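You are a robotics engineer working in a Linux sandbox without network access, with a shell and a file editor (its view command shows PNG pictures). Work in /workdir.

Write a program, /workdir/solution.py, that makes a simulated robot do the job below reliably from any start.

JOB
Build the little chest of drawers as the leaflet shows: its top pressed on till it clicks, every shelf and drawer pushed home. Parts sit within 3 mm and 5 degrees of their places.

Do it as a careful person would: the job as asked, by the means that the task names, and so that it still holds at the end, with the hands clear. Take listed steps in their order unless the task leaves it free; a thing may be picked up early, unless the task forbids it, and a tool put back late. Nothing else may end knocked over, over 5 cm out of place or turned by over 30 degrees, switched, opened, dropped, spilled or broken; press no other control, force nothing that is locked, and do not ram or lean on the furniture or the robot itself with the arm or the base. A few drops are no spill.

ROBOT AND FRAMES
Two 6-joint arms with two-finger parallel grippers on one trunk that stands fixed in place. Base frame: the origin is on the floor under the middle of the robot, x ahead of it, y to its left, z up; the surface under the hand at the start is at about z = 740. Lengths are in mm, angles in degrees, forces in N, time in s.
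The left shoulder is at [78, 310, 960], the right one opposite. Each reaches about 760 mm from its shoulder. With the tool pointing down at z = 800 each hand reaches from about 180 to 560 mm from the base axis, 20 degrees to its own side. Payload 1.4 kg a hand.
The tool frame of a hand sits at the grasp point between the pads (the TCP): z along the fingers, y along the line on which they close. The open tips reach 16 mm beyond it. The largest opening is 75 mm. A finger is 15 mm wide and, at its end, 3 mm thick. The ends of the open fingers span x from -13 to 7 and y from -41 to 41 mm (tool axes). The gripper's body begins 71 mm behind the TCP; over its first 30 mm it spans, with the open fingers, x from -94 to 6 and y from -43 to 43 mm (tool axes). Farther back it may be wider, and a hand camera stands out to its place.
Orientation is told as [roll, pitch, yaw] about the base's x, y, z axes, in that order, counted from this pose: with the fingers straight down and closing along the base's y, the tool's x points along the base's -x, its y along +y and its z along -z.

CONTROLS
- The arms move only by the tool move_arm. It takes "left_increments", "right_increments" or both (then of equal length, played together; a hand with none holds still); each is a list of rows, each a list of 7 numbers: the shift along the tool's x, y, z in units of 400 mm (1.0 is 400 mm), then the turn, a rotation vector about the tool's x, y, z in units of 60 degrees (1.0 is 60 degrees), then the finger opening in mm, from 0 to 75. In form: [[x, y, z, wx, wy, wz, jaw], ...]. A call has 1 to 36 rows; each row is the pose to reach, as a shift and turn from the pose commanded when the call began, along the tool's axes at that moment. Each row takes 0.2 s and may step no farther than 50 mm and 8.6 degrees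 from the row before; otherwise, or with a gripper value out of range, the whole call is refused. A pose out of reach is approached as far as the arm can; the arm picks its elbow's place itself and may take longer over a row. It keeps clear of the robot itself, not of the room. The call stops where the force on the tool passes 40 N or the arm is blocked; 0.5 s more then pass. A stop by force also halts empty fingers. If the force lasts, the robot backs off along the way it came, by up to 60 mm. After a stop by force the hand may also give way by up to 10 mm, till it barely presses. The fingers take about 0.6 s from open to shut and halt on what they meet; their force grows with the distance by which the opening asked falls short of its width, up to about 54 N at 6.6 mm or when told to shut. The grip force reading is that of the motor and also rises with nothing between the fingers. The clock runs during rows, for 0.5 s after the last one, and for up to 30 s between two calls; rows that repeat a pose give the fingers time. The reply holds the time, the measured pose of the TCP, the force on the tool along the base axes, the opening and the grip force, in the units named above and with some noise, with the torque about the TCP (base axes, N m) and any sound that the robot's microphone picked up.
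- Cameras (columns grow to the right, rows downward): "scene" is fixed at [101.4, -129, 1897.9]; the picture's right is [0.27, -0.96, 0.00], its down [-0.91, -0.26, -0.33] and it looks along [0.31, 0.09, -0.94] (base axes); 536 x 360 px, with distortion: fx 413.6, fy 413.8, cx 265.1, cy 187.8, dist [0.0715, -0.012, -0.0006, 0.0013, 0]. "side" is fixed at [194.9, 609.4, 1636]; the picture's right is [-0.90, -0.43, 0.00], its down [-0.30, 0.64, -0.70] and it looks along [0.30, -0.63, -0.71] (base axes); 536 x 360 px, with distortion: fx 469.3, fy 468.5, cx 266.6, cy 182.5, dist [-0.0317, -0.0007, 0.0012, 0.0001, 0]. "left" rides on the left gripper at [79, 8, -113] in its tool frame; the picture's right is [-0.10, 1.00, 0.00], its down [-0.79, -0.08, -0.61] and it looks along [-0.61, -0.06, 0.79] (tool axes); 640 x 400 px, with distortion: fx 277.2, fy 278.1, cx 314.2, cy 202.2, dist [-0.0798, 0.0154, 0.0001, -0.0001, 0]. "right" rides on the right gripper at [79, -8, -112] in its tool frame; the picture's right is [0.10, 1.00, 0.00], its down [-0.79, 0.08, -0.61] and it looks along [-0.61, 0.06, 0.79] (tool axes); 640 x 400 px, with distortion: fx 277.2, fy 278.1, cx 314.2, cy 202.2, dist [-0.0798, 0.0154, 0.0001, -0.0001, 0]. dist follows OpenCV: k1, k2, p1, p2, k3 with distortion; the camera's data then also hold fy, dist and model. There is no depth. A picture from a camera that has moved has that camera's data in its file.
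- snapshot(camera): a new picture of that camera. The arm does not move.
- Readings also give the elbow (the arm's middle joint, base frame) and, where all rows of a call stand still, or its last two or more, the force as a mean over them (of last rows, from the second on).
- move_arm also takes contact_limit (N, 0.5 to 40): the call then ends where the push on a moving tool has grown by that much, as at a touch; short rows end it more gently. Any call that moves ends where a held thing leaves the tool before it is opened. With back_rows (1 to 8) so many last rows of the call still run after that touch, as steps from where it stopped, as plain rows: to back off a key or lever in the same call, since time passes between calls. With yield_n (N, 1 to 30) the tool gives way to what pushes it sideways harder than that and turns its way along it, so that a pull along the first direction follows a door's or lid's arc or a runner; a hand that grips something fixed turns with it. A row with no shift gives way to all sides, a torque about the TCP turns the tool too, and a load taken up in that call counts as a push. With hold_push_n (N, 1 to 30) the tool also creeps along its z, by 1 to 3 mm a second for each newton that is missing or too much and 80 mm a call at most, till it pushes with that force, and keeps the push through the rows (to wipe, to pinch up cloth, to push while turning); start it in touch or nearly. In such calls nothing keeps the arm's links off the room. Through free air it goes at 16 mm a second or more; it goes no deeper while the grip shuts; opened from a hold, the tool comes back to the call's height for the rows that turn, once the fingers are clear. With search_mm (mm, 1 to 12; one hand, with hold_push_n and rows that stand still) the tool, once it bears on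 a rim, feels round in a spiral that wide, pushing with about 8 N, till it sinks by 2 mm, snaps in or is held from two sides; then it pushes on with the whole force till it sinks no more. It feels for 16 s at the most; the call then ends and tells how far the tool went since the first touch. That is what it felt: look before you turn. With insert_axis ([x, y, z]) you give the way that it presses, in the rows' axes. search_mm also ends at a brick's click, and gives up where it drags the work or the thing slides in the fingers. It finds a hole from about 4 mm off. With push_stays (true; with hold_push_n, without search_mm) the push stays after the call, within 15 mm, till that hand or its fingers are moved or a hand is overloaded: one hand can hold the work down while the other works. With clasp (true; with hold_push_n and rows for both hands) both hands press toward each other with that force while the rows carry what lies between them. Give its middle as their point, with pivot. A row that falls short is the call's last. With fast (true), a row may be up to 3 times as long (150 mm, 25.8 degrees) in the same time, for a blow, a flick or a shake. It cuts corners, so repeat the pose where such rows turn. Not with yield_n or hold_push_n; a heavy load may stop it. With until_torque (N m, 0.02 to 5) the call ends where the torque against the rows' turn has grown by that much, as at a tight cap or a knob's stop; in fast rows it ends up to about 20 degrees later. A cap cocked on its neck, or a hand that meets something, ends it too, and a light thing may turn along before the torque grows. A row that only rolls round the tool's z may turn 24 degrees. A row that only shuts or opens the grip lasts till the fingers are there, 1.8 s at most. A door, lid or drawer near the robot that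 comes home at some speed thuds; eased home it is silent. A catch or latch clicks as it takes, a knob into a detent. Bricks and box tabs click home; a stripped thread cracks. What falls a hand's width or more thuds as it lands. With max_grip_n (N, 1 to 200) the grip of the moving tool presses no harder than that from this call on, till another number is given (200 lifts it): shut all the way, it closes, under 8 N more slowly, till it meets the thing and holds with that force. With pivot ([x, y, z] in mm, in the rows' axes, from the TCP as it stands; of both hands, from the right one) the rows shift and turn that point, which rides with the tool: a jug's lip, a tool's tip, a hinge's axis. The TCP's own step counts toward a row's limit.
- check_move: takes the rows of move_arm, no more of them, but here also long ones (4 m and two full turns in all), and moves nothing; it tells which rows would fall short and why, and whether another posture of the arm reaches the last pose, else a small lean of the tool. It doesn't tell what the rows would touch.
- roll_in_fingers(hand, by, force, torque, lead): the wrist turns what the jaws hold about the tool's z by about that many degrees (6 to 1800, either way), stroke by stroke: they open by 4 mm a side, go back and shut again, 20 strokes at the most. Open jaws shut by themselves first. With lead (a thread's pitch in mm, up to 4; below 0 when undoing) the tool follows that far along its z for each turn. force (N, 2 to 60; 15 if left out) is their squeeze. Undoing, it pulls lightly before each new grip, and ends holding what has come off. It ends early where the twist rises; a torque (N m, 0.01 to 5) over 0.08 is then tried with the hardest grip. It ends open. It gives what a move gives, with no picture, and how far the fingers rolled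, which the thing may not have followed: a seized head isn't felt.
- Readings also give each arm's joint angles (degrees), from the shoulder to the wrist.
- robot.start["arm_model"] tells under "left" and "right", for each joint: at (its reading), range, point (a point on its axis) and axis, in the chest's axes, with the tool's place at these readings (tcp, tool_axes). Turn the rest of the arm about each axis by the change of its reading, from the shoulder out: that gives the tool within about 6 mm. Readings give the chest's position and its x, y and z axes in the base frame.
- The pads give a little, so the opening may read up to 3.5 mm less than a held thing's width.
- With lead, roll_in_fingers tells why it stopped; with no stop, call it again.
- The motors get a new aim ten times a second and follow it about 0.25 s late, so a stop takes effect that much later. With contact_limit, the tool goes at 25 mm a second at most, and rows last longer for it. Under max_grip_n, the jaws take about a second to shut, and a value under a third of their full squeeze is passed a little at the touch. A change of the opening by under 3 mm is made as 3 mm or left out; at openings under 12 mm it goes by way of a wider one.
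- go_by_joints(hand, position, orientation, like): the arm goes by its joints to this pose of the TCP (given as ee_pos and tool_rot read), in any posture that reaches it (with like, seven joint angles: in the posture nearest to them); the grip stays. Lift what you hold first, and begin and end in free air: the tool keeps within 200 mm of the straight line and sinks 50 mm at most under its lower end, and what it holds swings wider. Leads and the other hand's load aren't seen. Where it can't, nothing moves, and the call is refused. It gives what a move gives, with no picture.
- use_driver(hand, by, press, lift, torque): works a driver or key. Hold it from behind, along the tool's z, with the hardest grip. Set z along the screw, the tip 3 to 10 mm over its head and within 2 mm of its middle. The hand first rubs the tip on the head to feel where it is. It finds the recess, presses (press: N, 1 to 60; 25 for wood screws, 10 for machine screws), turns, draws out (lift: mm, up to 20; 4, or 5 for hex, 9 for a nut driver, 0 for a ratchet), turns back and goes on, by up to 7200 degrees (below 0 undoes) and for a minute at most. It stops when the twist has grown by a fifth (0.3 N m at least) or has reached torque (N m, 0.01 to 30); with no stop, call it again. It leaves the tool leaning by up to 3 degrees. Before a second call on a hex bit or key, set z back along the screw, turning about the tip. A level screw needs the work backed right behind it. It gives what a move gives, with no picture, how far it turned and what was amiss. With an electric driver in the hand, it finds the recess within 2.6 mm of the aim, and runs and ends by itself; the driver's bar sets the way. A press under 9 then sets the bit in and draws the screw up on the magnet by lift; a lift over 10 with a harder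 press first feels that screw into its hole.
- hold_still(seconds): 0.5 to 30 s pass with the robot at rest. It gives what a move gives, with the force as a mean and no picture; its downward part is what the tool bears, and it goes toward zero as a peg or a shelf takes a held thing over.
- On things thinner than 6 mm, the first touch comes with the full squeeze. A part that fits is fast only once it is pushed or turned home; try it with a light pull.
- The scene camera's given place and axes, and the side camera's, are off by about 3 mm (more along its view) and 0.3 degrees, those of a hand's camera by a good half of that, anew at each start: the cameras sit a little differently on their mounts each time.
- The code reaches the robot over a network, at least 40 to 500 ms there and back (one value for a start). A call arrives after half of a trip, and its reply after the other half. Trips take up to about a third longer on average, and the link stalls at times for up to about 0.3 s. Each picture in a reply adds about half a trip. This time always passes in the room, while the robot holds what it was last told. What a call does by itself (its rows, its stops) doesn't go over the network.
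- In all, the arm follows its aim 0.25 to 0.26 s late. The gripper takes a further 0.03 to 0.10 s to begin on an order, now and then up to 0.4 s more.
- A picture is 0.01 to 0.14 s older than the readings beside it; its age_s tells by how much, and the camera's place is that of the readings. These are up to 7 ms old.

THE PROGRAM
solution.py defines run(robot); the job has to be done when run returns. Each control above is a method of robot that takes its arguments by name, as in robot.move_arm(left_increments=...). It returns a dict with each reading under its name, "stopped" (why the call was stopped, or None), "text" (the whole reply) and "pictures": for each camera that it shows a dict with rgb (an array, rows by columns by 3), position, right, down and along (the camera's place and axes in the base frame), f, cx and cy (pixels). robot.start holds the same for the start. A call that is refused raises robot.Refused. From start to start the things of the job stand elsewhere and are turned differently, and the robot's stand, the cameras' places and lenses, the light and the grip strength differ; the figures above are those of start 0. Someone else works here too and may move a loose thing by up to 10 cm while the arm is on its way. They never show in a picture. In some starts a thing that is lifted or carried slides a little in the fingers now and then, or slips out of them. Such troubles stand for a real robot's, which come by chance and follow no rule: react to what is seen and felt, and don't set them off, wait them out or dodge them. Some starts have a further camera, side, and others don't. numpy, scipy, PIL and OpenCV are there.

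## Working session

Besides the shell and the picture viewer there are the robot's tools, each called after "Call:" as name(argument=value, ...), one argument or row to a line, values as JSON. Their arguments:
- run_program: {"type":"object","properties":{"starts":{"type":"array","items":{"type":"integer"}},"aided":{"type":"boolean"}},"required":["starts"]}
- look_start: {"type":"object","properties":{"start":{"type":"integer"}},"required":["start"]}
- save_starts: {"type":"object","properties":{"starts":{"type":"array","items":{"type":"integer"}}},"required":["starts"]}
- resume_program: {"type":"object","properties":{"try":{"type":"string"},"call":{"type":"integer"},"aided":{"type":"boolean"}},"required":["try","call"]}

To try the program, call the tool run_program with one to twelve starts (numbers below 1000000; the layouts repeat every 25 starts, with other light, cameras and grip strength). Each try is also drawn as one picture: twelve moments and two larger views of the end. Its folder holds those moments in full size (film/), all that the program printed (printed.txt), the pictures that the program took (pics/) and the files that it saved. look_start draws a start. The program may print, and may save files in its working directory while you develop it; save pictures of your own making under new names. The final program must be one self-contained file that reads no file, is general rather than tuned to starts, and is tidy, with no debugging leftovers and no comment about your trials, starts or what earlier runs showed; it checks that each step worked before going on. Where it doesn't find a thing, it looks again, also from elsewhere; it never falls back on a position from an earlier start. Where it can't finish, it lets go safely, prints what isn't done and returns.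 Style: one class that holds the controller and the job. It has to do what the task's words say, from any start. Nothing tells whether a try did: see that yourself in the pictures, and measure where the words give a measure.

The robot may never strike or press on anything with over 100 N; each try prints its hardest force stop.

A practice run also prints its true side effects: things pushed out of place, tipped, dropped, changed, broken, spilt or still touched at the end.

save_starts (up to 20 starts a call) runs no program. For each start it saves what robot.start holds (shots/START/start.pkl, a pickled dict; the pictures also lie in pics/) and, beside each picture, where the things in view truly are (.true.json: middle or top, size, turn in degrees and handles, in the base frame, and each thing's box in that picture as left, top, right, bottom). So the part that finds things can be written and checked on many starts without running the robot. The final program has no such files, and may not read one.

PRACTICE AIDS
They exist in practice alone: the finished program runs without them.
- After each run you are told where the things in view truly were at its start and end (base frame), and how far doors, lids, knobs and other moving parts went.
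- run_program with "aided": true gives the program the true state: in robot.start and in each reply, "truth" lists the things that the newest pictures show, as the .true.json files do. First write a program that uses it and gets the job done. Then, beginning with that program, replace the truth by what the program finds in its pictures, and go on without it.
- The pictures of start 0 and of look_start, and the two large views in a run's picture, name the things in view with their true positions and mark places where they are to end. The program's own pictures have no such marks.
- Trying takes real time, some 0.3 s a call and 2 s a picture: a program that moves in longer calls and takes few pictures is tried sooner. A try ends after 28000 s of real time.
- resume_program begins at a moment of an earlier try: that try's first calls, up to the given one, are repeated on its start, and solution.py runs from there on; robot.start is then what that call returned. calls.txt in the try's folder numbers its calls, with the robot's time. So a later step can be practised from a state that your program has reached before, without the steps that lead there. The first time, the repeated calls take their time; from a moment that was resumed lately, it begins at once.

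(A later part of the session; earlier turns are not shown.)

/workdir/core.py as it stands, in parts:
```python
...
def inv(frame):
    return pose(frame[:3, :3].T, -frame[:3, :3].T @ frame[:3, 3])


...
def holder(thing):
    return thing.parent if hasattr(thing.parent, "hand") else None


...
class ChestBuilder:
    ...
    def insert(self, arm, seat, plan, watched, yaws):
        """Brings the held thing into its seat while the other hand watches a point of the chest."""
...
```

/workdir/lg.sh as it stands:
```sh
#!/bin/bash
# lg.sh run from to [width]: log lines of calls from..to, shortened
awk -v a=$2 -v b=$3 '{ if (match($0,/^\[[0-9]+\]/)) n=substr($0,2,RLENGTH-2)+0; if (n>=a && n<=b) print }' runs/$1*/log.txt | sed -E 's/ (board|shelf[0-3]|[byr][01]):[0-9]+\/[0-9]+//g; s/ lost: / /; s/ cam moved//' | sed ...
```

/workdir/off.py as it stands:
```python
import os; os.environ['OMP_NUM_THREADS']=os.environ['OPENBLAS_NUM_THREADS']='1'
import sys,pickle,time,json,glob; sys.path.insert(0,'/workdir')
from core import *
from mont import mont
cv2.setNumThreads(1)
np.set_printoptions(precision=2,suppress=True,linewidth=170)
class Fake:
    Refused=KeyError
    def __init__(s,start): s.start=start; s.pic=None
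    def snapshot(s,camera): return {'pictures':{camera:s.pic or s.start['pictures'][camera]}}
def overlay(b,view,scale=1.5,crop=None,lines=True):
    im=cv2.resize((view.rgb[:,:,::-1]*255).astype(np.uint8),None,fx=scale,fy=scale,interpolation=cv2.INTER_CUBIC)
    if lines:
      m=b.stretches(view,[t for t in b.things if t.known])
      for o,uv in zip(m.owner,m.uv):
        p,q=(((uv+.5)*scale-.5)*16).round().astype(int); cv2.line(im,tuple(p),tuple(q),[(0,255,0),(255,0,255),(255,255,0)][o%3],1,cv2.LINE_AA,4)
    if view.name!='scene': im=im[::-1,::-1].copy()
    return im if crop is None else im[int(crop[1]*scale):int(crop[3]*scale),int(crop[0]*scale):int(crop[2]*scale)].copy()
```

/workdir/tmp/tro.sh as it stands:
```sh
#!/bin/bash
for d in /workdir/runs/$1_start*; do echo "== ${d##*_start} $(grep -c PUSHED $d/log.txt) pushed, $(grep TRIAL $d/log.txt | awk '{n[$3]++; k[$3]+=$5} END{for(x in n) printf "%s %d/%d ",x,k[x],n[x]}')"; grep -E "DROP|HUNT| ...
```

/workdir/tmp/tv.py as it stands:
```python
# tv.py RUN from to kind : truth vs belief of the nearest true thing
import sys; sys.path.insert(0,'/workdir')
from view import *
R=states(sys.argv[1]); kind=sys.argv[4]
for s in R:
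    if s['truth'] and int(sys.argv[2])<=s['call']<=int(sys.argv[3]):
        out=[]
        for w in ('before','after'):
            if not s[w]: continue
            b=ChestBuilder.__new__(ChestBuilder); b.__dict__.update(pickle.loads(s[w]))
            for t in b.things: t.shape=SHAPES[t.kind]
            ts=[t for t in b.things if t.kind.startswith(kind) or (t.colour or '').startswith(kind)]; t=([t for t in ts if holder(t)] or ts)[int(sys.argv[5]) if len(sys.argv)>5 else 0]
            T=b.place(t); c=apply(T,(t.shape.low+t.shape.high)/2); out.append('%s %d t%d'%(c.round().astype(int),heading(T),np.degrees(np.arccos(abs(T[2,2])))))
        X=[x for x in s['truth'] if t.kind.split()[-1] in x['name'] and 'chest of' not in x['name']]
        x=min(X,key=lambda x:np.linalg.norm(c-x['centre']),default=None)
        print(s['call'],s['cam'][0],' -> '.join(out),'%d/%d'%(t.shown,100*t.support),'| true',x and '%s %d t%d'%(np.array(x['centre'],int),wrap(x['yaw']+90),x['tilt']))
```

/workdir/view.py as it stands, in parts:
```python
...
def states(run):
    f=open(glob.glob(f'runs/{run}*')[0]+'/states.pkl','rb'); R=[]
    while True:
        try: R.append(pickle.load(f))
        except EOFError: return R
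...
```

Call:
run_program(
  starts=[1024,1026,1027,1028,1032,1035],
  aided=true,
)

```text
start 1024: the program ran to its end; ended at 939 s after 357 calls; force stops 0; side effects: none; picture: runs/025_start1024/film.png
truly, at the start (base frame, mm): chest side middle [556.0, 228.0, 833.0], turned -90.0 degrees; chest divider middle [550.0, 184.0, 833.0], turned -90.0 degrees; chest side middle [556.0, 140.0, 833.0], turned -90.0 degrees; chest back panel middle [550.0, 267.0, 820.0], turned 0.0 degrees; chest shelf middle [375.0, 250.0, 761.0], turned -90.0 degrees; chest shelf middle [375.0, 164.0, 761.0], turned -90.0 degrees; chest shelf middle [375.0, 78.0, 761.0], turned -90.0 degrees; chest shelf middle [375.0, -8.0, 761.0], turned -90.0 degrees; blue screw drawer middle [351.0, -516.0, 768.0], turned 78.0 degrees; blue screw drawer middle [392.0, -157.0, 768.0], turned -171.0 degrees; yellow screw drawer middle [369.0, -295.0, 768.0], turned 90.0 degrees; yellow screw drawer middle [518.0, -516.0, 768.0], turned -161.0 degrees; red screw drawer middle [543.0, -395.0, 768.0], turned -90.0 degrees; red screw drawer middle [383.0, -395.0, 768.0], turned -90.0 degrees; chest top middle [545.0, 27.0, 771.0], turned 0.0 degrees; chest parts board middle [465.0, -150.0, 755.0], turned -90.0 degrees
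truly, at the end (base frame, mm): chest side middle [585.0, -54.0, 835.0], turned -140.0 degrees; chest divider middle [531.0, -93.0, 835.0], turned -140.0 degrees; chest side middle [484.0, -140.0, 835.0], turned -140.0 degrees; chest back panel middle [571.0, -139.0, 838.0], turned -140.0 degrees; chest shelf middle [375.0, 250.0, 761.0], turned -90.0 degrees; chest shelf middle [375.0, 164.0, 761.0], turned -90.0 degrees; chest shelf middle [375.0, 78.0, 761.0], turned -90.0 degrees; chest shelf middle [375.0, -8.0, 761.0], turned -90.0 degrees; blue screw drawer middle [351.0, -516.0, 768.0], turned 78.0 degrees; blue screw drawer middle [392.0, -157.0, 768.0], turned -171.0 degrees; yellow screw drawer middle [369.0, -295.0, 768.0], turned 90.0 degrees; yellow screw drawer middle [518.0, -516.0, 768.0], turned -161.0 degrees; red screw drawer middle [543.0, -395.0, 768.0], turned -90.0 degrees; red screw drawer middle [383.0, -395.0, 768.0], turned -90.0 degrees; chest top middle [531.0, -93.0, 926.0], turned 40.0 degrees
Not done: press the top on, and all that follows.

start 1026: the program ran to its end; ended at 2089 s after 928 calls; force stops 0; side effects: none; picture: runs/025_start1026/film.png
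truly, at the start (base frame, mm): chest side middle [556.0, 278.0, 833.0], turned -90.0 degrees; chest divider middle [550.0, 234.0, 833.0], turned -90.0 degrees; chest side middle [556.0, 190.0, 833.0], turned -90.0 degrees; chest back panel middle [550.0, 317.0, 820.0], turned 0.0 degrees; chest shelf middle [375.0, 300.0, 761.0], turned -90.0 degrees; chest shelf middle [375.0, 214.0, 761.0], turned -90.0 degrees; chest shelf middle [375.0, 128.0, 761.0], turned -90.0 degrees; chest shelf middle [375.0, 42.0, 761.0], turned -90.0 degrees; blue screw drawer middle [304.0, -359.0, 768.0], turned 165.0 degrees; blue screw drawer middle [542.0, -260.0, 768.0], turned -90.0 degrees; yellow screw drawer middle [373.0, -141.0, 768.0], turned -104.0 degrees; yellow screw drawer middle [523.0, -501.0, 768.0], turned 157.0 degrees; red screw drawer middle [568.0, -357.0, 768.0], turned -75.0 degrees; red screw drawer middle [407.0, -281.0, 768.0], turned 175.0 degrees; chest top middle [545.0, 77.0, 771.0], turned 0.0 degrees; hinge box middle [360.0, -735.0, 748.0], turned -6.0 degrees
truly, at the end (base frame, mm): chest side middle [596.0, -48.0, 835.0], turned -140.0 degrees; chest divider middle [541.0, -85.0, 835.0], turned -140.0 degrees; chest side middle [494.0, -132.0, 835.0], turned -140.0 degrees; chest back panel middle [581.0, -133.0, 838.0], turned -140.0 degrees; chest shelf middle [567.0, -65.0, 861.0], turned -140.0 degrees; chest shelf middle [516.0, -107.0, 861.0], turned -141.0 degrees; chest shelf middle [567.0, -65.0, 815.0], turned -140.0 degrees; chest shelf middle [516.0, -107.0, 815.0], turned -140.0 degrees; blue screw drawer middle [563.0, -59.0, 792.0], turned -140.0 degrees; blue screw drawer middle [512.0, -102.0, 792.0], turned -140.0 degrees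; yellow screw drawer middle [512.0, -102.0, 837.0], turned -140.0 degrees; yellow screw drawer middle [562.0, -60.0, 837.0], turned -140.0 degrees; red screw drawer middle [563.0, -60.0, 883.0], turned -140.0 degrees; red screw drawer middle [512.0, -102.0, 883.0], turned -140.0 degrees; chest top middle [541.0, -85.0, 926.0], turned 40.0 degrees; hinge box middle [360.0, -735.0, 748.0], turned -6.0 degrees

start 1027: the program ran to its end; ended at 2555 s after 1032 calls; force stops 0; side effects: none; picture: runs/025_start1027/film.png
truly, at the start (base frame, mm): chest side middle [556.0, 178.0, 833.0], turned -90.0 degrees; chest divider middle [550.0, 134.0, 833.0], turned -90.0 degrees; chest side middle [556.0, 90.0, 833.0], turned -90.0 degrees; chest back panel middle [550.0, 217.0, 820.0], turned 0.0 degrees; chest shelf middle [375.0, 200.0, 761.0], turned -90.0 degrees; chest shelf middle [375.0, 114.0, 761.0], turned -90.0 degrees; chest shelf middle [375.0, 28.0, 761.0], turned -90.0 degrees; chest shelf middle [375.0, -58.0, 761.0], turned -90.0 degrees; blue screw drawer middle [316.0, -536.0, 768.0], turned 164.0 degrees; blue screw drawer middle [542.0, -360.0, 768.0], turned -90.0 degrees; yellow screw drawer middle [382.0, -360.0, 768.0], turned -90.0 degrees; yellow screw drawer middle [545.0, -560.0, 768.0], turned 149.0 degrees; red screw drawer middle [543.0, -445.0, 768.0], turned -90.0 degrees; red screw drawer middle [340.0, -206.0, 768.0], turned 12.0 degrees; chest top middle [545.0, -23.0, 771.0], turned 0.0 degrees; chest parts board middle [465.0, -200.0, 755.0], turned -90.0 degrees
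truly, at the end (base frame, mm): chest side middle [578.0, -76.0, 835.0], turned -137.0 degrees; chest divider middle [526.0, -116.0, 835.0], turned -137.0 degrees; chest side middle [482.0, -166.0, 835.0], turned -137.0 degrees; chest back panel middle [452.0, -481.0, 774.0], turned 91.0 degrees; chest shelf middle [375.0, 200.0, 761.0], turned -90.0 degrees; chest shelf middle [375.0, 114.0, 761.0], turned -90.0 degrees; chest shelf middle [375.0, 28.0, 761.0], turned -90.0 degrees; chest shelf middle [375.0, -58.0, 761.0], turned -90.0 degrees; blue screw drawer middle [316.0, -536.0, 768.0], turned 164.0 degrees; blue screw drawer middle [542.0, -360.0, 768.0], turned -90.0 degrees; yellow screw drawer middle [382.0, -360.0, 768.0], turned -90.0 degrees; yellow screw drawer middle [545.0, -559.0, 768.0], turned 150.0 degrees; red screw drawer middle [543.0, -444.0, 768.0], turned -90.0 degrees; red screw drawer middle [339.0, -206.0, 768.0], turned 12.0 degrees; chest top middle [375.0, 71.0, 786.0], turned 0.0 degrees
Not done: slide the back down, and all that follows.

start 1028: the program ran to its end; ended at 1573 s after 755 calls; force stops 0; side effects: none; picture: runs/025_start1028/film.png
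truly, at the start (base frame, mm): chest side middle [556.0, 278.0, 833.0], turned -90.0 degrees; chest divider middle [550.0, 234.0, 833.0], turned -90.0 degrees; chest side middle [556.0, 190.0, 833.0], turned -90.0 degrees; chest back panel middle [550.0, 317.0, 820.0], turned 0.0 degrees; chest shelf middle [375.0, 300.0, 761.0], turned -90.0 degrees; chest shelf middle [375.0, 214.0, 761.0], turned -90.0 degrees; chest shelf middle [375.0, 128.0, 761.0], turned -90.0 degrees; chest shelf middle [375.0, 42.0, 761.0], turned -90.0 degrees; blue screw drawer middle [383.0, -430.0, 768.0], turned -90.0 degrees; blue screw drawer middle [590.0, -281.0, 768.0], turned 108.0 degrees; yellow screw drawer middle [349.0, -501.0, 768.0], turned 91.0 degrees; yellow screw drawer middle [514.0, -478.0, 768.0], turned 174.0 degrees; red screw drawer middle [343.0, -217.0, 768.0], turned 179.0 degrees; red screw drawer middle [629.0, -458.0, 768.0], turned -87.0 degrees; chest top middle [545.0, 77.0, 771.0], turned 0.0 degrees; hinge box middle [360.0, -735.0, 748.0], turned -6.0 degrees
truly, at the end (base frame, mm): chest side middle [593.0, -80.0, 835.0], turned -141.0 degrees; chest divider middle [538.0, -116.0, 835.0], turned -141.0 degrees; chest side middle [490.0, -162.0, 835.0], turned -141.0 degrees; chest back panel middle [577.0, -165.0, 838.0], turned -141.0 degrees; chest shelf middle [564.0, -96.0, 861.0], turned -141.0 degrees; chest shelf middle [512.0, -137.0, 861.0], turned -141.0 degrees; chest shelf middle [565.0, -96.0, 815.0], turned -141.0 degrees; chest shelf middle [513.0, -137.0, 815.0], turned -141.0 degrees; blue screw drawer middle [509.0, -132.0, 792.0], turned -141.0 degrees; blue screw drawer middle [561.0, -91.0, 792.0], turned -141.0 degrees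; yellow screw drawer middle [561.0, -91.0, 837.0], turned -141.0 degrees; yellow screw drawer middle [509.0, -132.0, 837.0], turned -141.0 degrees; red screw drawer middle [343.0, -217.0, 768.0], turned 179.0 degrees; red screw drawer middle [690.0, -469.0, 759.0], turned -144.0 degrees; chest top middle [538.0, -116.0, 926.0], turned 39.0 degrees; hinge box middle [360.0, -735.0, 748.0], turned -6.0 degrees
Not done: slide a red drawer in, and all that follows.

start 1032: the program ran to its end; ended at 353 s after 130 calls; force stops 0; side effects: none; picture: runs/025_start1032/film.png
truly, at the start (base frame, mm): chest side middle [506.0, 328.0, 833.0], turned -90.0 degrees; chest divider middle [500.0, 284.0, 833.0], turned -90.0 degrees; chest side middle [506.0, 240.0, 833.0], turned -90.0 degrees; chest back panel middle [500.0, 367.0, 820.0], turned 0.0 degrees; chest shelf middle [325.0, 350.0, 761.0], turned -90.0 degrees; chest shelf middle [325.0, 264.0, 761.0], turned -90.0 degrees; chest shelf middle [325.0, 178.0, 761.0], turned -90.0 degrees; chest shelf middle [325.0, 92.0, 761.0], turned -90.0 degrees; blue screw drawer middle [296.0, -428.0, 768.0], turned 61.0 degrees; blue screw drawer middle [493.0, -210.0, 768.0], turned -90.0 degrees; yellow screw drawer middle [298.0, -200.0, 768.0], turned 58.0 degrees; yellow screw drawer middle [496.0, -458.0, 768.0], turned -142.0 degrees; red screw drawer middle [494.0, -345.0, 768.0], turned -90.0 degrees; red screw drawer middle [333.0, -295.0, 768.0], turned -90.0 degrees; chest top middle [523.0, 114.0, 771.0], turned -178.0 degrees; hinge box middle [310.0, -685.0, 748.0], turned -6.0 degrees
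truly, at the end (base frame, mm): chest side middle [506.0, 328.0, 833.0], turned -90.0 degrees; chest divider middle [500.0, 284.0, 833.0], turned -90.0 degrees; chest side middle [250.0, -32.0, 775.0], turned -129.0 degrees; chest back panel middle [500.0, 367.0, 820.0], turned 0.0 degrees; chest shelf middle [325.0, 350.0, 761.0], turned -90.0 degrees; chest shelf middle [320.0, 269.0, 761.0], turned -84.0 degrees; chest shelf middle [311.0, 202.0, 761.0], turned -78.0 degrees; chest shelf middle [311.0, 137.0, 761.0], turned -74.0 degrees; blue screw drawer middle [296.0, -428.0, 768.0], turned 61.0 degrees; blue screw drawer middle [492.0, -210.0, 768.0], turned -90.0 degrees; yellow screw drawer middle [298.0, -200.0, 768.0], turned 58.0 degrees; yellow screw drawer middle [496.0, -458.0, 768.0], turned -142.0 degrees; red screw drawer middle [494.0, -345.0, 768.0], turned -90.0 degrees; red screw drawer middle [332.0, -295.0, 768.0], turned -90.0 degrees; chest top middle [293.0, 178.0, 786.0], turned -162.0 degrees; hinge box middle [310.0, -685.0, 748.0], turned -6.0 degrees
Not done: stand the right side, and all that follows.

start 1035: the program ran to its end; ended at 421 s after 185 calls; force stops 1, the hardest at 40 N; side effects: none; picture: runs/025_start1035/film.png
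truly, at the start (base frame, mm): chest side middle [506.0, 328.0, 833.0], turned -90.0 degrees; chest divider middle [500.0, 284.0, 833.0], turned -90.0 degrees; chest side middle [506.0, 240.0, 833.0], turned -90.0 degrees; chest back panel middle [500.0, 367.0, 820.0], turned 0.0 degrees; chest shelf middle [325.0, 350.0, 761.0], turned -90.0 degrees; chest shelf middle [325.0, 264.0, 761.0], turned -90.0 degrees; chest shelf middle [325.0, 178.0, 761.0], turned -90.0 degrees; chest shelf middle [325.0, 92.0, 761.0], turned -90.0 degrees; blue screw drawer middle [344.0, -460.0, 768.0], turned 33.0 degrees; blue screw drawer middle [492.0, -210.0, 768.0], turned -90.0 degrees; yellow screw drawer middle [319.0, -163.0, 768.0], turned 17.0 degrees; yellow screw drawer middle [564.0, -418.0, 768.0], turned -41.0 degrees; red screw drawer middle [493.0, -295.0, 768.0], turned -90.0 degrees; red screw drawer middle [323.0, -295.0, 768.0], turned -102.0 degrees; chest top middle [495.0, 127.0, 771.0], turned 0.0 degrees; hinge box middle [310.0, -685.0, 748.0], turned -6.0 degrees
truly, at the end (base frame, mm): chest side middle [559.0, 327.0, 854.0], turned -90.0 degrees; chest divider middle [502.0, -60.0, 835.0], turned -141.0 degrees; chest side middle [455.0, -106.0, 835.0], turned -141.0 degrees; chest back panel middle [506.0, 375.0, 820.0], turned 0.0 degrees; chest shelf middle [330.0, 351.0, 761.0], turned -90.0 degrees; chest shelf middle [330.0, 265.0, 761.0], turned -90.0 degrees; chest shelf middle [330.0, 179.0, 761.0], turned -90.0 degrees; chest shelf middle [329.0, 93.0, 761.0], turned -90.0 degrees; blue screw drawer middle [345.0, -459.0, 768.0], turned 33.0 degrees; blue screw drawer middle [495.0, -210.0, 768.0], turned -90.0 degrees; yellow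 screw drawer middle [322.0, -162.0, 768.0], turned 17.0 degrees; yellow screw drawer middle [565.0, -418.0, 768.0], turned -41.0 degrees; red screw drawer middle [494.0, -295.0, 768.0], turned -90.0 degrees; red screw drawer middle [324.0, -294.0, 768.0], turned -102.0 degrees; chest top middle [328.0, 192.0, 786.0], turned 0.0 degrees; hinge box middle [310.0, -685.0, 748.0], turned -6.0 degrees
Not done: stand the left side, and all that follows.
```

```bash
cd /workdir && tmp/tro.sh 025
```

```text
== 1024 0 pushed, B 1/1 T 1/2 U 3/4 
[0] DROPS ['top', 'shelf1', 'b0', 'y1', 'y1']
[45] DROP top [533.7, 25.4, 799.4] [-0.0, -0.0, 1.0]
[47] top aside the top slipped
[56] HUNT top 4 [462.4, 165.3, 971.8] -26.08 up [-2.0, -6.1, 7.7] 6s
[69] HUNT top 5 [530.6, 26.7, 771.2] 88.75 up [0.1, -0.2, 10.0] 7s
[97] set the plinth the plinth slipped
[113] HUNT plint 6 [534.9, -109.3, 761.5] -0.02 up [0.0, -0.1, 10.0] 9s
[199] SLID? divid 8.0 0.5 1s
[348] top on the top does not sit in its place
[351] top on a pose is out of the right arm's reach + + + + + +
== 1026 10 pushed, Dr 2/2 B 1/1 S 4/5 T 1/1 Dy 2/2 U 3/3 Db 2/2 
[0] DROPS ['top', 'top', 'shelf3', 'b1', 'b1']
[43] DROP top [481.7, 67.6, 831.7] [-0.0, -0.1, 1.0]
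[45] top aside the top slipped
[54] HUNT top 4 [482.6, 68.9, 780.0] 77.76 up [-0.0, 1.1, 9.9] 6s
[64] DROP top [429.1, 84.1, 885.3] [0.0, -0.1, 1.0]
[65] TEXT ['heard: thud']
[66] top aside the top slipped
[75] HUNT top 4 [433.8, 83.3, 784.3] 74.43 up [-0.6, 1.3, 9.9] 6s
[438] DROP shelf3 [443.8, 213.9, 826.4] [-0.0, 0.0, 1.0]
[440] wood shelf in the shelf slipped
[449] HUNT shelf3 4 [442.0, 214.1, 767.0] -24.78 up [1.6, 0.1, -9.9] 6s
[571] DROP b1 [319.2, -328.4, 846.3] [-0.1, -0.2, 1.0]
[572] TEXT ['heard: thud']
[573] blue drawer in the drawer slipped
[582] HUNT b1 4 [304.7, -326.9, 767.9] -72.53 up [0.3, -0.1, 10.0] 6s
[595] DROP b1 [326.4, -220.8, 833.8] [-0.1, -0.0, 1.0]
[597] blue drawer in the drawer slipped
[611] HUNT b1 6 [316.9, -220.0, 767.5] -78.16 up [-0.0, -0.1, 10.0] 8s
== 1027 0 pushed, B 0/48 U 3/4 
[0] DROPS ['divid', 'r1']
[111] DROP divid [545.2, -67.7, 861.9] [-0.1, 0.0, 1.0]
[113] divider not dropped
[118] SLID? divid 72.6 3.7 1s
[118] divider the divider has slid in the fingers
[319] back down the back does not go in + + + + + + +
== 1028 8 pushed, B 1/1 S 4/4 T 1/1 Dy 2/2 U 3/3 Db 2/2 
[0] DROPS ['shelf0', 'shelf0', 'r0', 'r0']
[236] DROP shelf0 [395.3, 4.7, 805.1] [-0.1, -0.0, 1.0]
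[238] wood shelf in the shelf slipped
[247] HUNT shelf0 4 [396.1, 4.0, 761.8] -34.82 up [0.0, 0.3, -10.0] 6s
[257] DROP shelf0 [409.9, -18.5, 819.3] [0.0, -0.0, 1.0]
[259] wood shelf in the shelf slipped
[268] HUNT shelf0 4 [416.1, -17.7, 758.8] 131.56 up [0.8, 0.4, -10.0] 6s
[272] wood shelf in the shelf is not where it was
[281] SLID? shelf0 34.1 2.9 1s
[741] DROP r0 [640.5, -479.5, 890.4] [0.1, 0.1, 1.0]
[743] red drawer in the drawer slipped
[750] HUNT r0 3 [695.0, -479.5, 757.8] 126.19 up [-0.1, -0.1, 10.0] 4s
[754] red drawer in the drawer is not where it was
[754] red drawer in no hand can get at the drawer + + + + +
== 1032 0 pushed, 
[0] DROPS ['right', 'shelf2']
[59] set the plinth the fingers missed the plinth
[82] DROP right [497.8, 222.9, 821.1] [0.0, 0.0, 1.0]
[84] right side not dropped
[88] SLID? right 72.2 33.2 1s
[89] right side something holds the left arm up
[93] SLID? right 111.6 5.4 1s
[104] right side something holds the right arm up
[108] SLID? right 130.9 73.7 1s
[108] right side the right side has slid in the fingers
[111] right side something holds the right arm up + +
[117] SLID? right 152.7 58.8 1s
[117] right side the right side has slid in the fingers
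== 1035 0 pushed, U 2/2 
[0] DROPS ['left', 'y0', 'y0']
[86] SLID? right 0.8 0.3 1s
[97] divider something holds the left arm up
[129] left side something holds the left arm up + +
[147] left side the left arm was stopped
[157] left side the fingers missed the left side + + +
```

```bash
cd /workdir && ./lg.sh 025_start1024 330 351 170 | grep -v "route" | head -40; echo; ./lg.sh 025_start1035 92 100 170 | head; ./lg.sh 025_start1035 124 150 170 | head -40
```

```text
[330] look l  0.2 0.02 plint:3/2 top:144/66 right:55/49 divid:55/67 left:49/44 back:7/2 lost:b1 0.1s
[330]   support top 0.57
[330]   offset top [1.4, 1.8, 2.4]
[332] settle r 2 err [0.6, -0.8, -2.3] [-0.0, 0.1, -0.1]
[333] look r  1.3 0.06 top:229/51 divid:19/0 lost:b1 0.8s
[334] look l  0.2 0.02 plint:3/1 top:146/67 right:52/47 divid:59/64 left:49/42 back:7/3 lost:b1 0.5s
[334]   support top 0.57
[334]   offset top [-0.0, 0.7, -1.4]
[336] look r  1.6 0.14 top:206/57 right:18/84 lost:b1 0.4s
[337] look l  0.2 0.02 plint:3/2 top:147/65 right:48/51 divid:42/68 left:41/58 back:7/4 lost:b1 0.4s
[337]   support top 0.60
[337]   offset top [[-2.2, -0.8, 4.1]]
[337] TRIAL T 0 1 21 [0.0, 0.0, 0.0] [-2.2, -0.8, 4.1] [0.8, 0.6, 0.2]
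[343] TEXT ['heard: snap']
[345] jaw r 40 39.70 0.20
[347] look r  1.2 0.06 top:188/64 right:32/61 divid:14/52 left:7/74 lost:b1 0.1s
[348] look l  0.4 0.05 plint:3/0 top:160/69 right:46/54 divid:43/64 left:40/49 back:7/4 lost:b1 0.1s
[348]   support top 0.66
[348]   offset top [2.8, 0.8, 3.6]
[348] TROUBLE press the top on the top does not sit in its place
[351] search b1 False [-0.0, -0.0, -0.0] 0.00
[351] TROUBLE press the top on a pose is out of the right arm's reach

[92] route l 3 [408.4, 284.6, 879.8] 0.7s
[94] look l  0.2 0.13 plint:38/76 top:40/70 divid:100/18 left:77/28 back:50/22 0.1s
[95] settle l 1 err [-3.5, 2.0, -3.1] [0.0, 0.8, 0.4]
[96] look l  0.6 0.08 plint:31/73 top:52/78 divid:106/21 left:70/28 back:50/33 0.2s
[97] TROUBLE stand the divider something holds the left arm up
[98] grip l divid w 12 1 [-46.0, 0.0, 70.0] [0.8, 0.0, -0.6] at [500.4, 284.5, 771.2] -0.57 up [-0.0, 0.0, 1.0]
[98] route l 2 [408.5, 285.0, 879.8] 0.2s
[100] look l  0.8 0.12 plint:38/77 top:37/77 divid:69/26 left:83/24 back:50/31 0.1s
[124] route l 4 [409.5, 328.8, 879.1] 0.7s
[126] look l  0.4 0.25 plint:25/77 top:33/82 left:58/30 back:36/32 0.1s
[127] settle l 1 err [-3.9, 1.3, -3.8] [-0.1, 1.0, 0.3]
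[128] look l  1.2 0.03 plint:17/68 top:30/87 left:84/24 back:33/23 0.1s
[129] TROUBLE stand the left side something holds the left arm up
[130] grip l left w 12 1 [-46.0, 0.0, 70.0] [0.8, 0.0, -0.6] at [501.2, 329.1, 770.3] 0.01 up [-0.0, 0.0, 1.0]
[130] route l 2 [409.6, 329.0, 879.1] 0.1s
[132] look l  0.9 0.07 plint:26/79 top:27/95 left:74/24 back:38/28 0.1s
[133] settle l 1 err [-4.0, 1.4, -3.4] [0.2, 0.9, 0.2]
[134] look l  0.9 0.15 plint:16/62 top:30/85 left:84/26 back:33/24 0.1s
[135] TROUBLE stand the left side something holds the left arm up
[136] grip l left w 12 1 [-46.0, 0.0, 70.0] [0.8, 0.0, -0.6] at [501.2, 329.0, 770.3] 0.04 up [-0.0, 0.0, 1.0]
[136] route l 2 [409.5, 328.8, 879.0] 0.2s
[138] look l  0.8 0.06 plint:27/78 top:27/95 left:74/26 back:38/28 0.1s
[139] settle l 1 err [-1.8, 0.8, -1.6] [-0.0, 0.4, 0.1]
[140] look l  1.0 0.18 plint:16/61 top:25/89 left:84/26 back:35/23 0.1s
[141] TROUBLE stand the left side something holds the left arm up
[142] grip l left w 12 1 [-46.0, 0.0, 70.0] [0.8, 0.0, -0.6] at [501.2, 329.0, 770.3] 0.02 up [-0.0, 0.0, 1.0]
[142] route l 2 [406.3, 328.8, 874.9] 0.2s
[144] look l  0.6 0.11 plint:13/82 top:12/97 left:78/25 back:41/26 0.1s
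[145] settle l 1 err [0.2, 0.1, 3.4] [-0.4, -0.5, 0.0]
[146] look l  0.8 0.03 plint:8/34 top:15/97 left:84/14 back:41/24 0.1s
[147] STOPPED left stopped in row 4 (left hand): the force on the tool passed its limit at 40 N (the readings are from after the stop); the commanded pose is now the meas
[147] TEXT ['stopped in row 4 (left hand): the force on the tool passed its limit at 40 N (the readings are from after the stop); the commanded pose is now the measured o
[147] TROUBLE stand the left side the left arm was stopped
[149] grip l left w 12 1 [-46.0, 0.0, 70.0] [0.8, 0.0, -0.6] at [501.2, 329.0, 770.3] 0.03 up [-0.0, 0.0, 1.0]
[149] route l 2 [406.3, 328.8, 874.9] 0.2s
```

```bash
cd /workdir && ./lg.sh 025_start1027 186 240 170 | grep -v "route" | head -60; grep TRIAL runs/025_start1027/log.txt | sed -n '6,20p' | cut -c1-100
```

```text
[186] look l  0.7 0.19 plint:67/64 right:151/54 divid:140/55 left:62/69 lost:b1 0.1s
[187] look r  0.4 0.09 top:104/77 right:91/46 divid:73/56 left:66/61 back:13/45 lost:b1 0.1s
[187]   support left 0.64
[187]   offset left [-2.4, -2.0, -2.8]
[189] settle l 2 err [-1.0, -0.4, -2.3] [0.1, 0.1, -0.0]
[190] look l  1.3 0.09 plint:67/63 right:151/51 divid:143/59 left:62/68 lost:b1 0.1s
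[191] look r  0.6 0.07 top:105/75 right:90/48 divid:73/55 left:68/59 back:15/44 lost:b1 0.4s
[191]   support left 0.63
[191]   offset left [-1.4, 0.2, -2.8]
[192] settle l 1 err [0.2, 0.6, 0.5] [0.2, 0.2, 0.3]
[193] look l  1.0 0.14 plint:68/67 right:153/51 divid:144/58 left:62/66 lost:b1 0.1s
[194] look r  0.3 0.05 top:104/74 right:89/47 divid:73/53 left:72/59 back:15/49 lost:b1 0.1s
[194]   support left 0.62
[194]   offset left [-1.7, 0.6, -1.0]
[196] look l  0.9 0.04 plint:48/62 right:164/53 divid:154/64 left:61/78 lost:b1 0.1s
[197] look r  0.4 0.07 top:103/74 right:86/50 divid:73/55 left:69/59 back:11/46 lost:b1 0.1s
[197]   support left 0.67
[197]   offset left [[9.3, 2.9, 16.2], [9.3, 3.2, 13.2]]
[197] TRIAL U 0 0 13 [0.0, 0.0, 0.0] [9.3, 2.9, 16.2] [0.3, -2.8, -0.3]
[197]   offset left [8.3, 3.0, 20.7]
[199] settle l 1 err [1.7, -0.2, 3.2] [-0.3, -0.4, 0.0]
[200] look l  0.9 0.17 plint:62/65 right:154/51 divid:149/59 left:61/68 lost:b1 0.1s
[201] look r  0.3 0.04 top:105/76 right:85/48 divid:75/50 left:85/60 back:15/40 lost:b1 0.5s
[201]   support left 0.63
[201]   offset left [1.2, 0.9, 3.1]
[203] settle l 2 err [0.5, -0.7, -0.4] [-0.2, -0.1, 0.2]
[204] look l  1.2 0.12 plint:67/64 right:153/51 divid:145/59 left:61/68 lost:b1 0.1s
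[205] look r  0.3 0.05 top:104/75 right:84/48 divid:73/53 left:72/60 back:15/41 lost:b1 0.4s
[205]   support left 0.63
[205]   offset left [0.2, 0.9, -0.9]
[207] look l  0.6 0.11 plint:77/60 right:173/55 divid:136/56 left:51/80 lost:b1 0.1s
[208] look r  0.3 0.04 top:104/75 right:82/47 divid:73/58 left:58/59 back:8/34 lost:b1 0.1s
[208]   support left 0.68
[208]   offset left [[1.4, -1.6, 4.3], [1.5, -1.2, 3.2]]
[208] TRIAL U 0 1 10 [0.0, 0.0, 0.0] [1.4, -1.6, 4.3] [0.4, -1.0, -0.4]
[210] look l  0.7 0.12 plint:82/66 right:167/55 divid:121/57 left:48/78 lost:b1 0.1s
[211] look r  0.2 0.01 top:103/74 right:81/48 divid:75/60 left:52/65 back:8/31 lost:b1 0.1s
[211]   support left 0.70
[211]   offset left [0.9, -1.4, 2.2]
[213] jaw l 32 31.60 0.00
[215] look l  1.8 0.28 plint:81/49 right:141/51 divid:86/47 left:58/62 lost:b1 0.2s
[216] look r  0.4 0.04 top:103/76 right:81/50 divid:75/61 left:61/69 back:5/63 lost:b1 0.1s
[216]   support left 0.65
[216]   offset left [0.5, 2.0, 0.7]
[216] CHECKPOINT s6 real 355 wait 275 cpu 51
[216] STEP slide the back down
[219] search b1 False [-0.0, 0.0, -0.0] -0.00
[219] grip l back w 6 1 [0.0, 52.0, 65.0] [0.0, -0.8, -0.6] at [557.0, 225.7, 754.6] 90.10 up [0.0, 0.0, 1.0]
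[221] look l  0.4 0.03 plint:23/61 top:49/66 left:46/50 back:52/43 lost:b1 0.1s
[222] settle l 1 err [-0.7, -0.5, -1.0] [-0.0, 0.2, -0.1]
[223] look l  0.4 0.28 plint:17/58 top:42/69 left:65/56 back:61/28 lost:b1 0.1s
[225] settle l 2 err [-1.3, 0.4, -0.7] [0.2, 0.3, 0.1]
[226] jaw l 0 5.20 54.10
[227] HANDOVER l back
[230] look r  0.9 0.18 plint:25/68 top:40/75 right:55/60 divid:14/54 back:53/79 lost:b1 0.1s
[230] grip r back w 6 1 [0.0, -35.0, 122.0] [0.0, 0.9, -0.4] at [330.3, 2.6, 868.3] 0.07 up [-0.0, -0.0, 1.0]
[232] look r  1.9 0.19 back:39/58 lost:b1 0.1s
[233] settle r 1 err [0.6, 0.2, -1.2] [0.1, 0.2, -0.1]
[234] look r  1.5 0.25 back:44/54 lost:b1 0.1s
[235] settle r 1 err [-0.8, -0.4, -0.9] [-0.1, -0.1, 0.1]
[278] TRIAL B 0 0 10 [0.0, 0.0, 0.0] [6.1, -0.7, 2.5] [0.1, -0.5, -0.8]
[290] TRIAL B 0 0 11 [0.0, 0.0, 0.0] [6.7, -0.8, 0.5] [-0.1, -0.5, -0.9]
[298] TRIAL B 0 0 7 [0.0, 0.0, 0.0] [7.0, 0.3, 0.7] [0.1, -0.6, -0.9]
[310] TRIAL B 0 0 11 [0.0, 0.0, 0.0] [7.1, -0.1, 1.2] [0.1, -0.8, -1.0]
[318] TRIAL B 0 0 7 [0.0, 0.0, 0.0] [7.2, 0.9, 2.5] [0.1, -0.7, -0.9]
[336] TRIAL B 0 0 11 [0.0, 0.0, 0.0] [5.0, 10.7, 24.1] [2.4, -1.8, 0.7]
[359] TRIAL B 0 0 22 [0.0, 0.0, 0.0] [6.9, 1.5, 1.2] [0.1, -0.9, -0.6]
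[375] TRIAL B 0 0 15 [0.0, 0.0, 0.0] [5.0, 10.2, 23.9] [2.4, -2.0, 0.8]
[387] TRIAL B 0 0 11 [0.0, 0.0, 0.0] [7.3, 0.1, 1.5] [-0.0, -0.8, -0.9]
[399] TRIAL B 0 0 11 [0.0, 0.0, 0.0] [7.6, -0.9, -2.0] [-0.3, -0.5, -1.0]
[410] TRIAL B 0 0 10 [0.0, 0.0, 0.0] [7.7, -1.2, -1.3] [-0.3, -0.6, -0.6]
[453] TRIAL B 0 0 10 [0.0, 0.0, 0.0] [8.7, -1.5, 1.0] [-0.5, -1.4, -2.0]
[465] TRIAL B 0 0 11 [0.0, 0.0, 0.0] [7.2, 0.4, 1.1] [-0.1, -0.5, -1.0]
[477] TRIAL B 0 0 11 [0.0, 0.0, 0.0] [7.1, 1.2, 0.1] [-0.1, -0.9, -0.8]
[489] TRIAL B 0 0 11 [0.0, 0.0, 0.0] [7.4, 0.4, 0.5] [-0.1, -0.7, -0.8]
```

```bash
cd /workdir && python view.py 025_start1035 2 1 96 128 && cp tmp/a.png tmp/b.png && python view.py 025_start1027 2 1 277 278 && python -c "
import cv2,numpy as np
cv2.imwrite('tmp/a.png',np.vstack([cv2.imread('tmp/b.png'),cv2.imread('tmp/a.png')]))"; ./lg.sh 025_start1035 1 37 200 | grep -v route | cut -c1-190 | head -30; python tmp/tv.py 025_start1027 260 290 back
```

```text
[5] search plint True [480.3, -64.9, 749.0] -0.23
[5] search top True [496.0, 118.0, 749.0] -90.07
[5] search shelf0 True [326.7, 84.0, 758.0] -0.57
[5] search shelf1 True [326.9, 169.4, 758.0] -0.49
[5] search shelf2 True [327.1, 255.0, 758.0] 0.18
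[5] search shelf3 True [327.7, 340.3, 758.0] -0.61
[5] search b0 True [500.2, -219.9, 749.0] 0.08
[5] search b1 True [338.9, -460.8, 749.0] 122.78
[5] search y0 True [568.1, -419.6, 749.0] 49.92
[5] search y1 True [316.4, -170.1, 749.0] 105.58
[5] search r0 True [331.2, -302.7, 749.0] -12.39
[5] search r1 True [500.5, -300.9, 749.0] -0.49
[5] board [414.6, -49.5] -0.16 lost:
[7] look l  15.8 3.95 plint:66/90 top:79/74 right:53/17 divid:72/17 back:9/40 0.3s
[9] look l  5.7 0.91 plint:24/93 top:71/78 right:51/23 divid:27/16 left:32/22 back:43/31 0.3s
[11] look l  3.1 0.26 plint:66/90 top:116/78 right:151/15 divid:51/10 0.2s
[13] look l  0.6 0.17 plint:53/85 top:95/82 right:89/28 divid:87/21 left:126/18 back:35/24 0.4s
[15] look l  1.4 0.10 plint:96/86 top:79/79 right:26/25 divid:27/25 0.1s
[17] look l  1.2 0.21 plint:93/92 top:93/80 right:71/17 divid:75/4 0.2s
[19] look l  1.3 0.18 plint:49/88 top:159/80 0.1s
[22] look r  11.1 2.60 plint:84/74 top:53/60 right:33/19 divid:43/16 left:48/27 back:16/43 0.3s
[24] look r  3.3 0.35 plint:59/84 top:22/79 0.2s
[26] look r  1.9 0.22 plint:59/70 0.2s
[28] look r  0.4 0.13 plint:128/77 top:56/69 0.1s
[30] look r  0.6 0.29 plint:77/76 top:162/70 0.1s
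[32] look r  1.0 0.49 plint:134/73 top:108/73 right:24/14 divid:27/21 left:29/32 back:16/37 0.1s
[34] look r  1.1 0.20 plint:54/79 top:120/73 right:49/14 divid:18/18 left:12/48 0.1s
[35] CHECKPOINT s1 real 73 wait 33 cpu 20
[35] STEP lay the top aside
[35] grip l top w 16 1 [0.0, 0.0, 39.0] [0.0, 0.3, -1.0] at [495.4, 116.1, 748.9] -90.10 up [0.0, 0.0, 1.0]
262 r [ 580 -155  985] -47 t9 -> [ 581 -156  985] -47 t9 56/69 | true [ 572 -165  985] -49 t10
263 l [ 581 -156  985] -47 t9 -> [ 580 -156  985] -47 t9 46/54 | true [ 572 -165  985] -49 t10
266 r [ 576 -156  947] -48 t0 -> [ 576 -156  947] -48 t0 52/71 | true [ 567 -164  947] -48 t1
267 l [ 576 -156  947] -48 t0 -> [ 577 -157  948] -48 t1 41/62 | true [ 567 -164  947] -48 t1
270 r [ 580 -158  984] -48 t10 -> [ 580 -158  984] -48 t10 56/30 | true [ 570 -165  984] -48 t10
271 l [ 580 -158  984] -48 t10 -> [ 580 -158  984] -48 t10 47/80 | true [ 570 -165  984] -48 t10
273 r [ 580 -157  984] -48 t9 -> [ 580 -156  984] -47 t9 56/20 | true [ 570 -163  984] -48 t9
274 l [ 580 -156  984] -47 t9 -> [ 580 -156  984] -48 t9 46/83 | true [ 570 -163  984] -48 t9
277 r [ 577 -159  947] -48 t0 -> [ 578 -159  947] -48 t0 51/25 | true [ 567 -165  947] -48 t1
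278 l [ 578 -159  947] -48 t0 -> [ 578 -159  946] -48 t0 41/76 | true [ 567 -165  947] -48 t1
281 r [ 581 -156  984] -48 t9 -> [ 581 -156  984] -48 t9 56/25 | true [ 571 -162  985] -48 t9
282 l [ 581 -156  984] -48 t9 -> [ 581 -156  984] -48 t9 46/89 | true [ 571 -162  985] -48 t9
285 r [ 580 -156  982] -47 t10 -> [ 580 -155  982] -47 t10 56/26 | true [ 569 -161  982] -47 t10
286 l [ 580 -155  982] -47 t10 -> [ 580 -155  982] -47 t9 47/89 | true [ 569 -161  982] -47 t10
289 r [ 577 -158  945] -48 t0 -> [ 578 -159  945] -48 t0 51/25 | true [ 568 -165  945] -48 t1
290 l [ 578 -159  945] -48 t0 -> [ 578 -159  944] -48 t0 40/77 | true [ 568 -165  945] -48 t1
```

View /workdir/tmp/a.png

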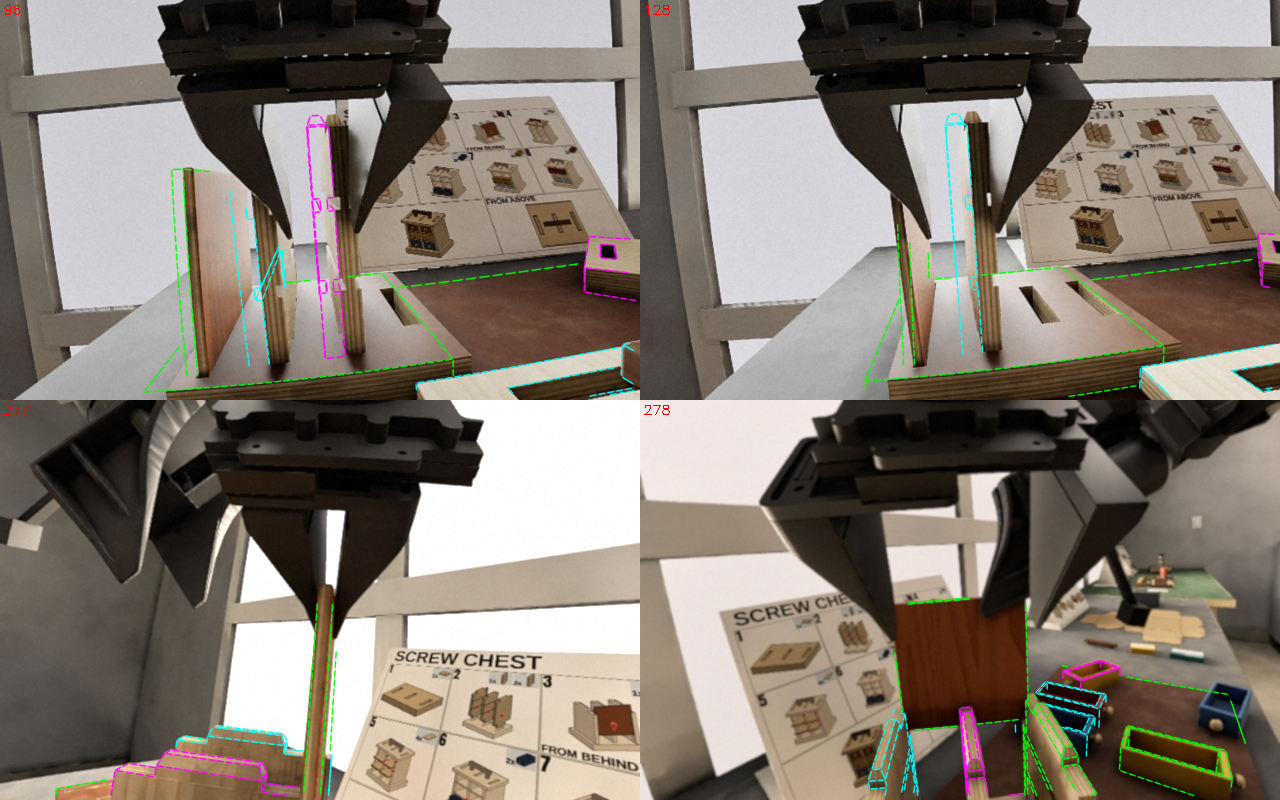

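```bash
cd /workdir && cat > tmp/ih.py <<'EOF'
# ih.py RUN from to : in-hand pose of the held thing (tool in the thing's frame), out-of-plane parts
import sys; sys.path.insert(0,'/workdir')
from view import *
for s in states(sys.argv[1]):
    if int(sys.argv[2])<=s['call']<=int(sys.argv[3]):
        d=pickle.loads(s['after'])
        for t in d['things']:
            if holder(t):
                T=inv(t.local); k=np.abs(T[:3,1]).argmax()
                print(s['call'],s['cam'][0],t.kind,t.parent.hand[0],T[:3,3].round(1),'y-axis deg',(np.degrees(T[:3,1])).round(1)[np.arange(3)!=k],'%d/%d'%(t.shown,100*t.support))
EOF
python tmp/ih.py 025_start1027 236 290; grep -E "search b|board" runs/025_start102[47]/log.txt | grep -v look | cut -c1-120 | head -24
```

```text
239 l back r [  0.1 -35.1 120.9] y-axis deg [ 0.1 -0.1] 64/69
242 r back r [  0.3 -35.  120.9] y-axis deg [ 0.1 -0.1] 56/73
244 l back r [  0.3 -34.4 121.3] y-axis deg [ 0.1 -0.1] 39/53
246 r back r [  0.3 -34.3 121.4] y-axis deg [ 0.1 -0.1] 56/70
247 l back r [  0.3 -34.1 121.6] y-axis deg [ 0.1 -0.1] 46/54
250 r back r [  0.3 -34.  121.6] y-axis deg [ 0.1 -0.1] 56/68
251 l back r [  0.3 -34.1 121.7] y-axis deg [ 0.1 -0.1] 46/54
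254 r back r [  0.3 -34.1 121.7] y-axis deg [ 0.1 -0.1] 56/68
255 l back r [  0.3 -34.  121.5] y-axis deg [ 0.1 -0.1] 47/55
258 r back r [  0.3 -34.  121.5] y-axis deg [ 0.1 -0.1] 56/71
259 l back r [  0.3 -34.2 121.6] y-axis deg [ 0.1 -0.1] 46/55
262 r back r [  0.3 -34.2 121.6] y-axis deg [ 0.1 -0.1] 56/69
263 l back r [  0.3 -34.1 121.5] y-axis deg [ 0.1 -0.1] 46/54
266 r back r [  0.3 -34.2 121.6] y-axis deg [ 0.1 -0.1] 52/71
267 l back r [  0.2 -34.7 121.3] y-axis deg [-0.2  0.8] 41/62
270 r back r [  0.2 -34.7 121.3] y-axis deg [-0.2  0.8] 56/30
271 l back r [  0.1 -34.4 121.3] y-axis deg [-0.6  1.2] 47/80
273 r back r [  0.1 -34.4 121.2] y-axis deg [-0.5  1.2] 56/20
274 l back r [  0.  -34.5 121.3] y-axis deg [-0.7  1.3] 46/83
277 r back r [  0.  -34.5 121.3] y-axis deg [-0.7  1.3] 51/25
278 l back r [ -0.  -34.8 121.7] y-axis deg [-0.9  1.2] 41/76
281 r back r [ -0.  -34.8 121.7] y-axis deg [-0.9  1.2] 56/25
282 l back r [ -0.1 -34.5 121.3] y-axis deg [-1.1  1.3] 46/89
285 r back r [ -0.1 -34.4 121.3] y-axis deg [-1.1  1.3] 56/26
286 l back r [ -0.1 -34.4 121.4] y-axis deg [-1.1  1.3] 47/89
289 r back r [ -0.1 -34.5 121.4] y-axis deg [-1.1  1.3] 51/25
290 l back r [ -0.2 -34.7 121.8] y-axis deg [-1.2  1.2] 40/77
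runs/025_start1024/log.txt:[5] search b0 True [395.9, -169.0, 749.0] -80.93
runs/025_start1024/log.txt:[5] search b1 False [0.0, 0.0, 0.0] 0.00
runs/025_start1024/log.txt:[5] board [466.5, -148.8] -0.04 lost:b1
runs/025_start1024/log.txt:[11] search b1 False [-0.0, -0.0, -0.0] -0.00
runs/025_start1024/log.txt:[13] search b1 False [0.0, 0.0, 0.0] 0.00
runs/025_start1024/log.txt:[15] search b1 False [0.0, 0.0, -0.0] -0.00
runs/025_start1024/log.txt:[17] search b1 False [-0.0, -0.0, -0.0] -0.00
runs/025_start1024/log.txt:[19] search b1 False [0.0, 0.0, -0.0] -0.00
runs/025_start1024/log.txt:[26] search b1 False [0.0, 0.0, -0.0] -0.00
runs/025_start1024/log.txt:[28] search b1 False [0.0, 0.0, -0.0] -0.00
runs/025_start1024/log.txt:[30] search b1 False [0.0, 0.0, -0.0] -0.00
runs/025_start1024/log.txt:[32] search b1 False [0.0, 0.0, 0.0] -0.00
runs/025_start1024/log.txt:[34] search b1 False [0.0, 0.0, -0.0] -0.00
runs/025_start1024/log.txt:[36] search b1 False [-0.0, 0.0, -0.0] -0.00
runs/025_start1024/log.txt:[50] search b1 False [-0.0, 0.0, -0.0] -0.00
runs/025_start1024/log.txt:[60] search b1 False [-0.0, 0.0, 0.0] -0.00
runs/025_start1024/log.txt:[73] search b1 False [-0.0, -0.0, -0.0] 0.00
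runs/025_start1024/log.txt:[90] search b1 False [-0.0, -0.0, -0.0] 0.00
runs/025_start1024/log.txt:[102] search b1 False [-0.0, -0.0, -0.0] 0.00
runs/025_start1024/log.txt:[117] search b1 False [-0.0, -0.0, -0.0] 0.00
runs/025_start1024/log.txt:[132] search b1 False [-0.0, -0.0, -0.0] 0.00
runs/025_start1024/log.txt:[175] search b1 False [-0.0, -0.0, -0.0] 0.00
runs/025_start1024/log.txt:[207] search b1 False [-0.0, -0.0, -0.0] 0.00
runs/025_start1024/log.txt:[238] search b1 False [-0.0, -0.0, -0.0] 0.00
```

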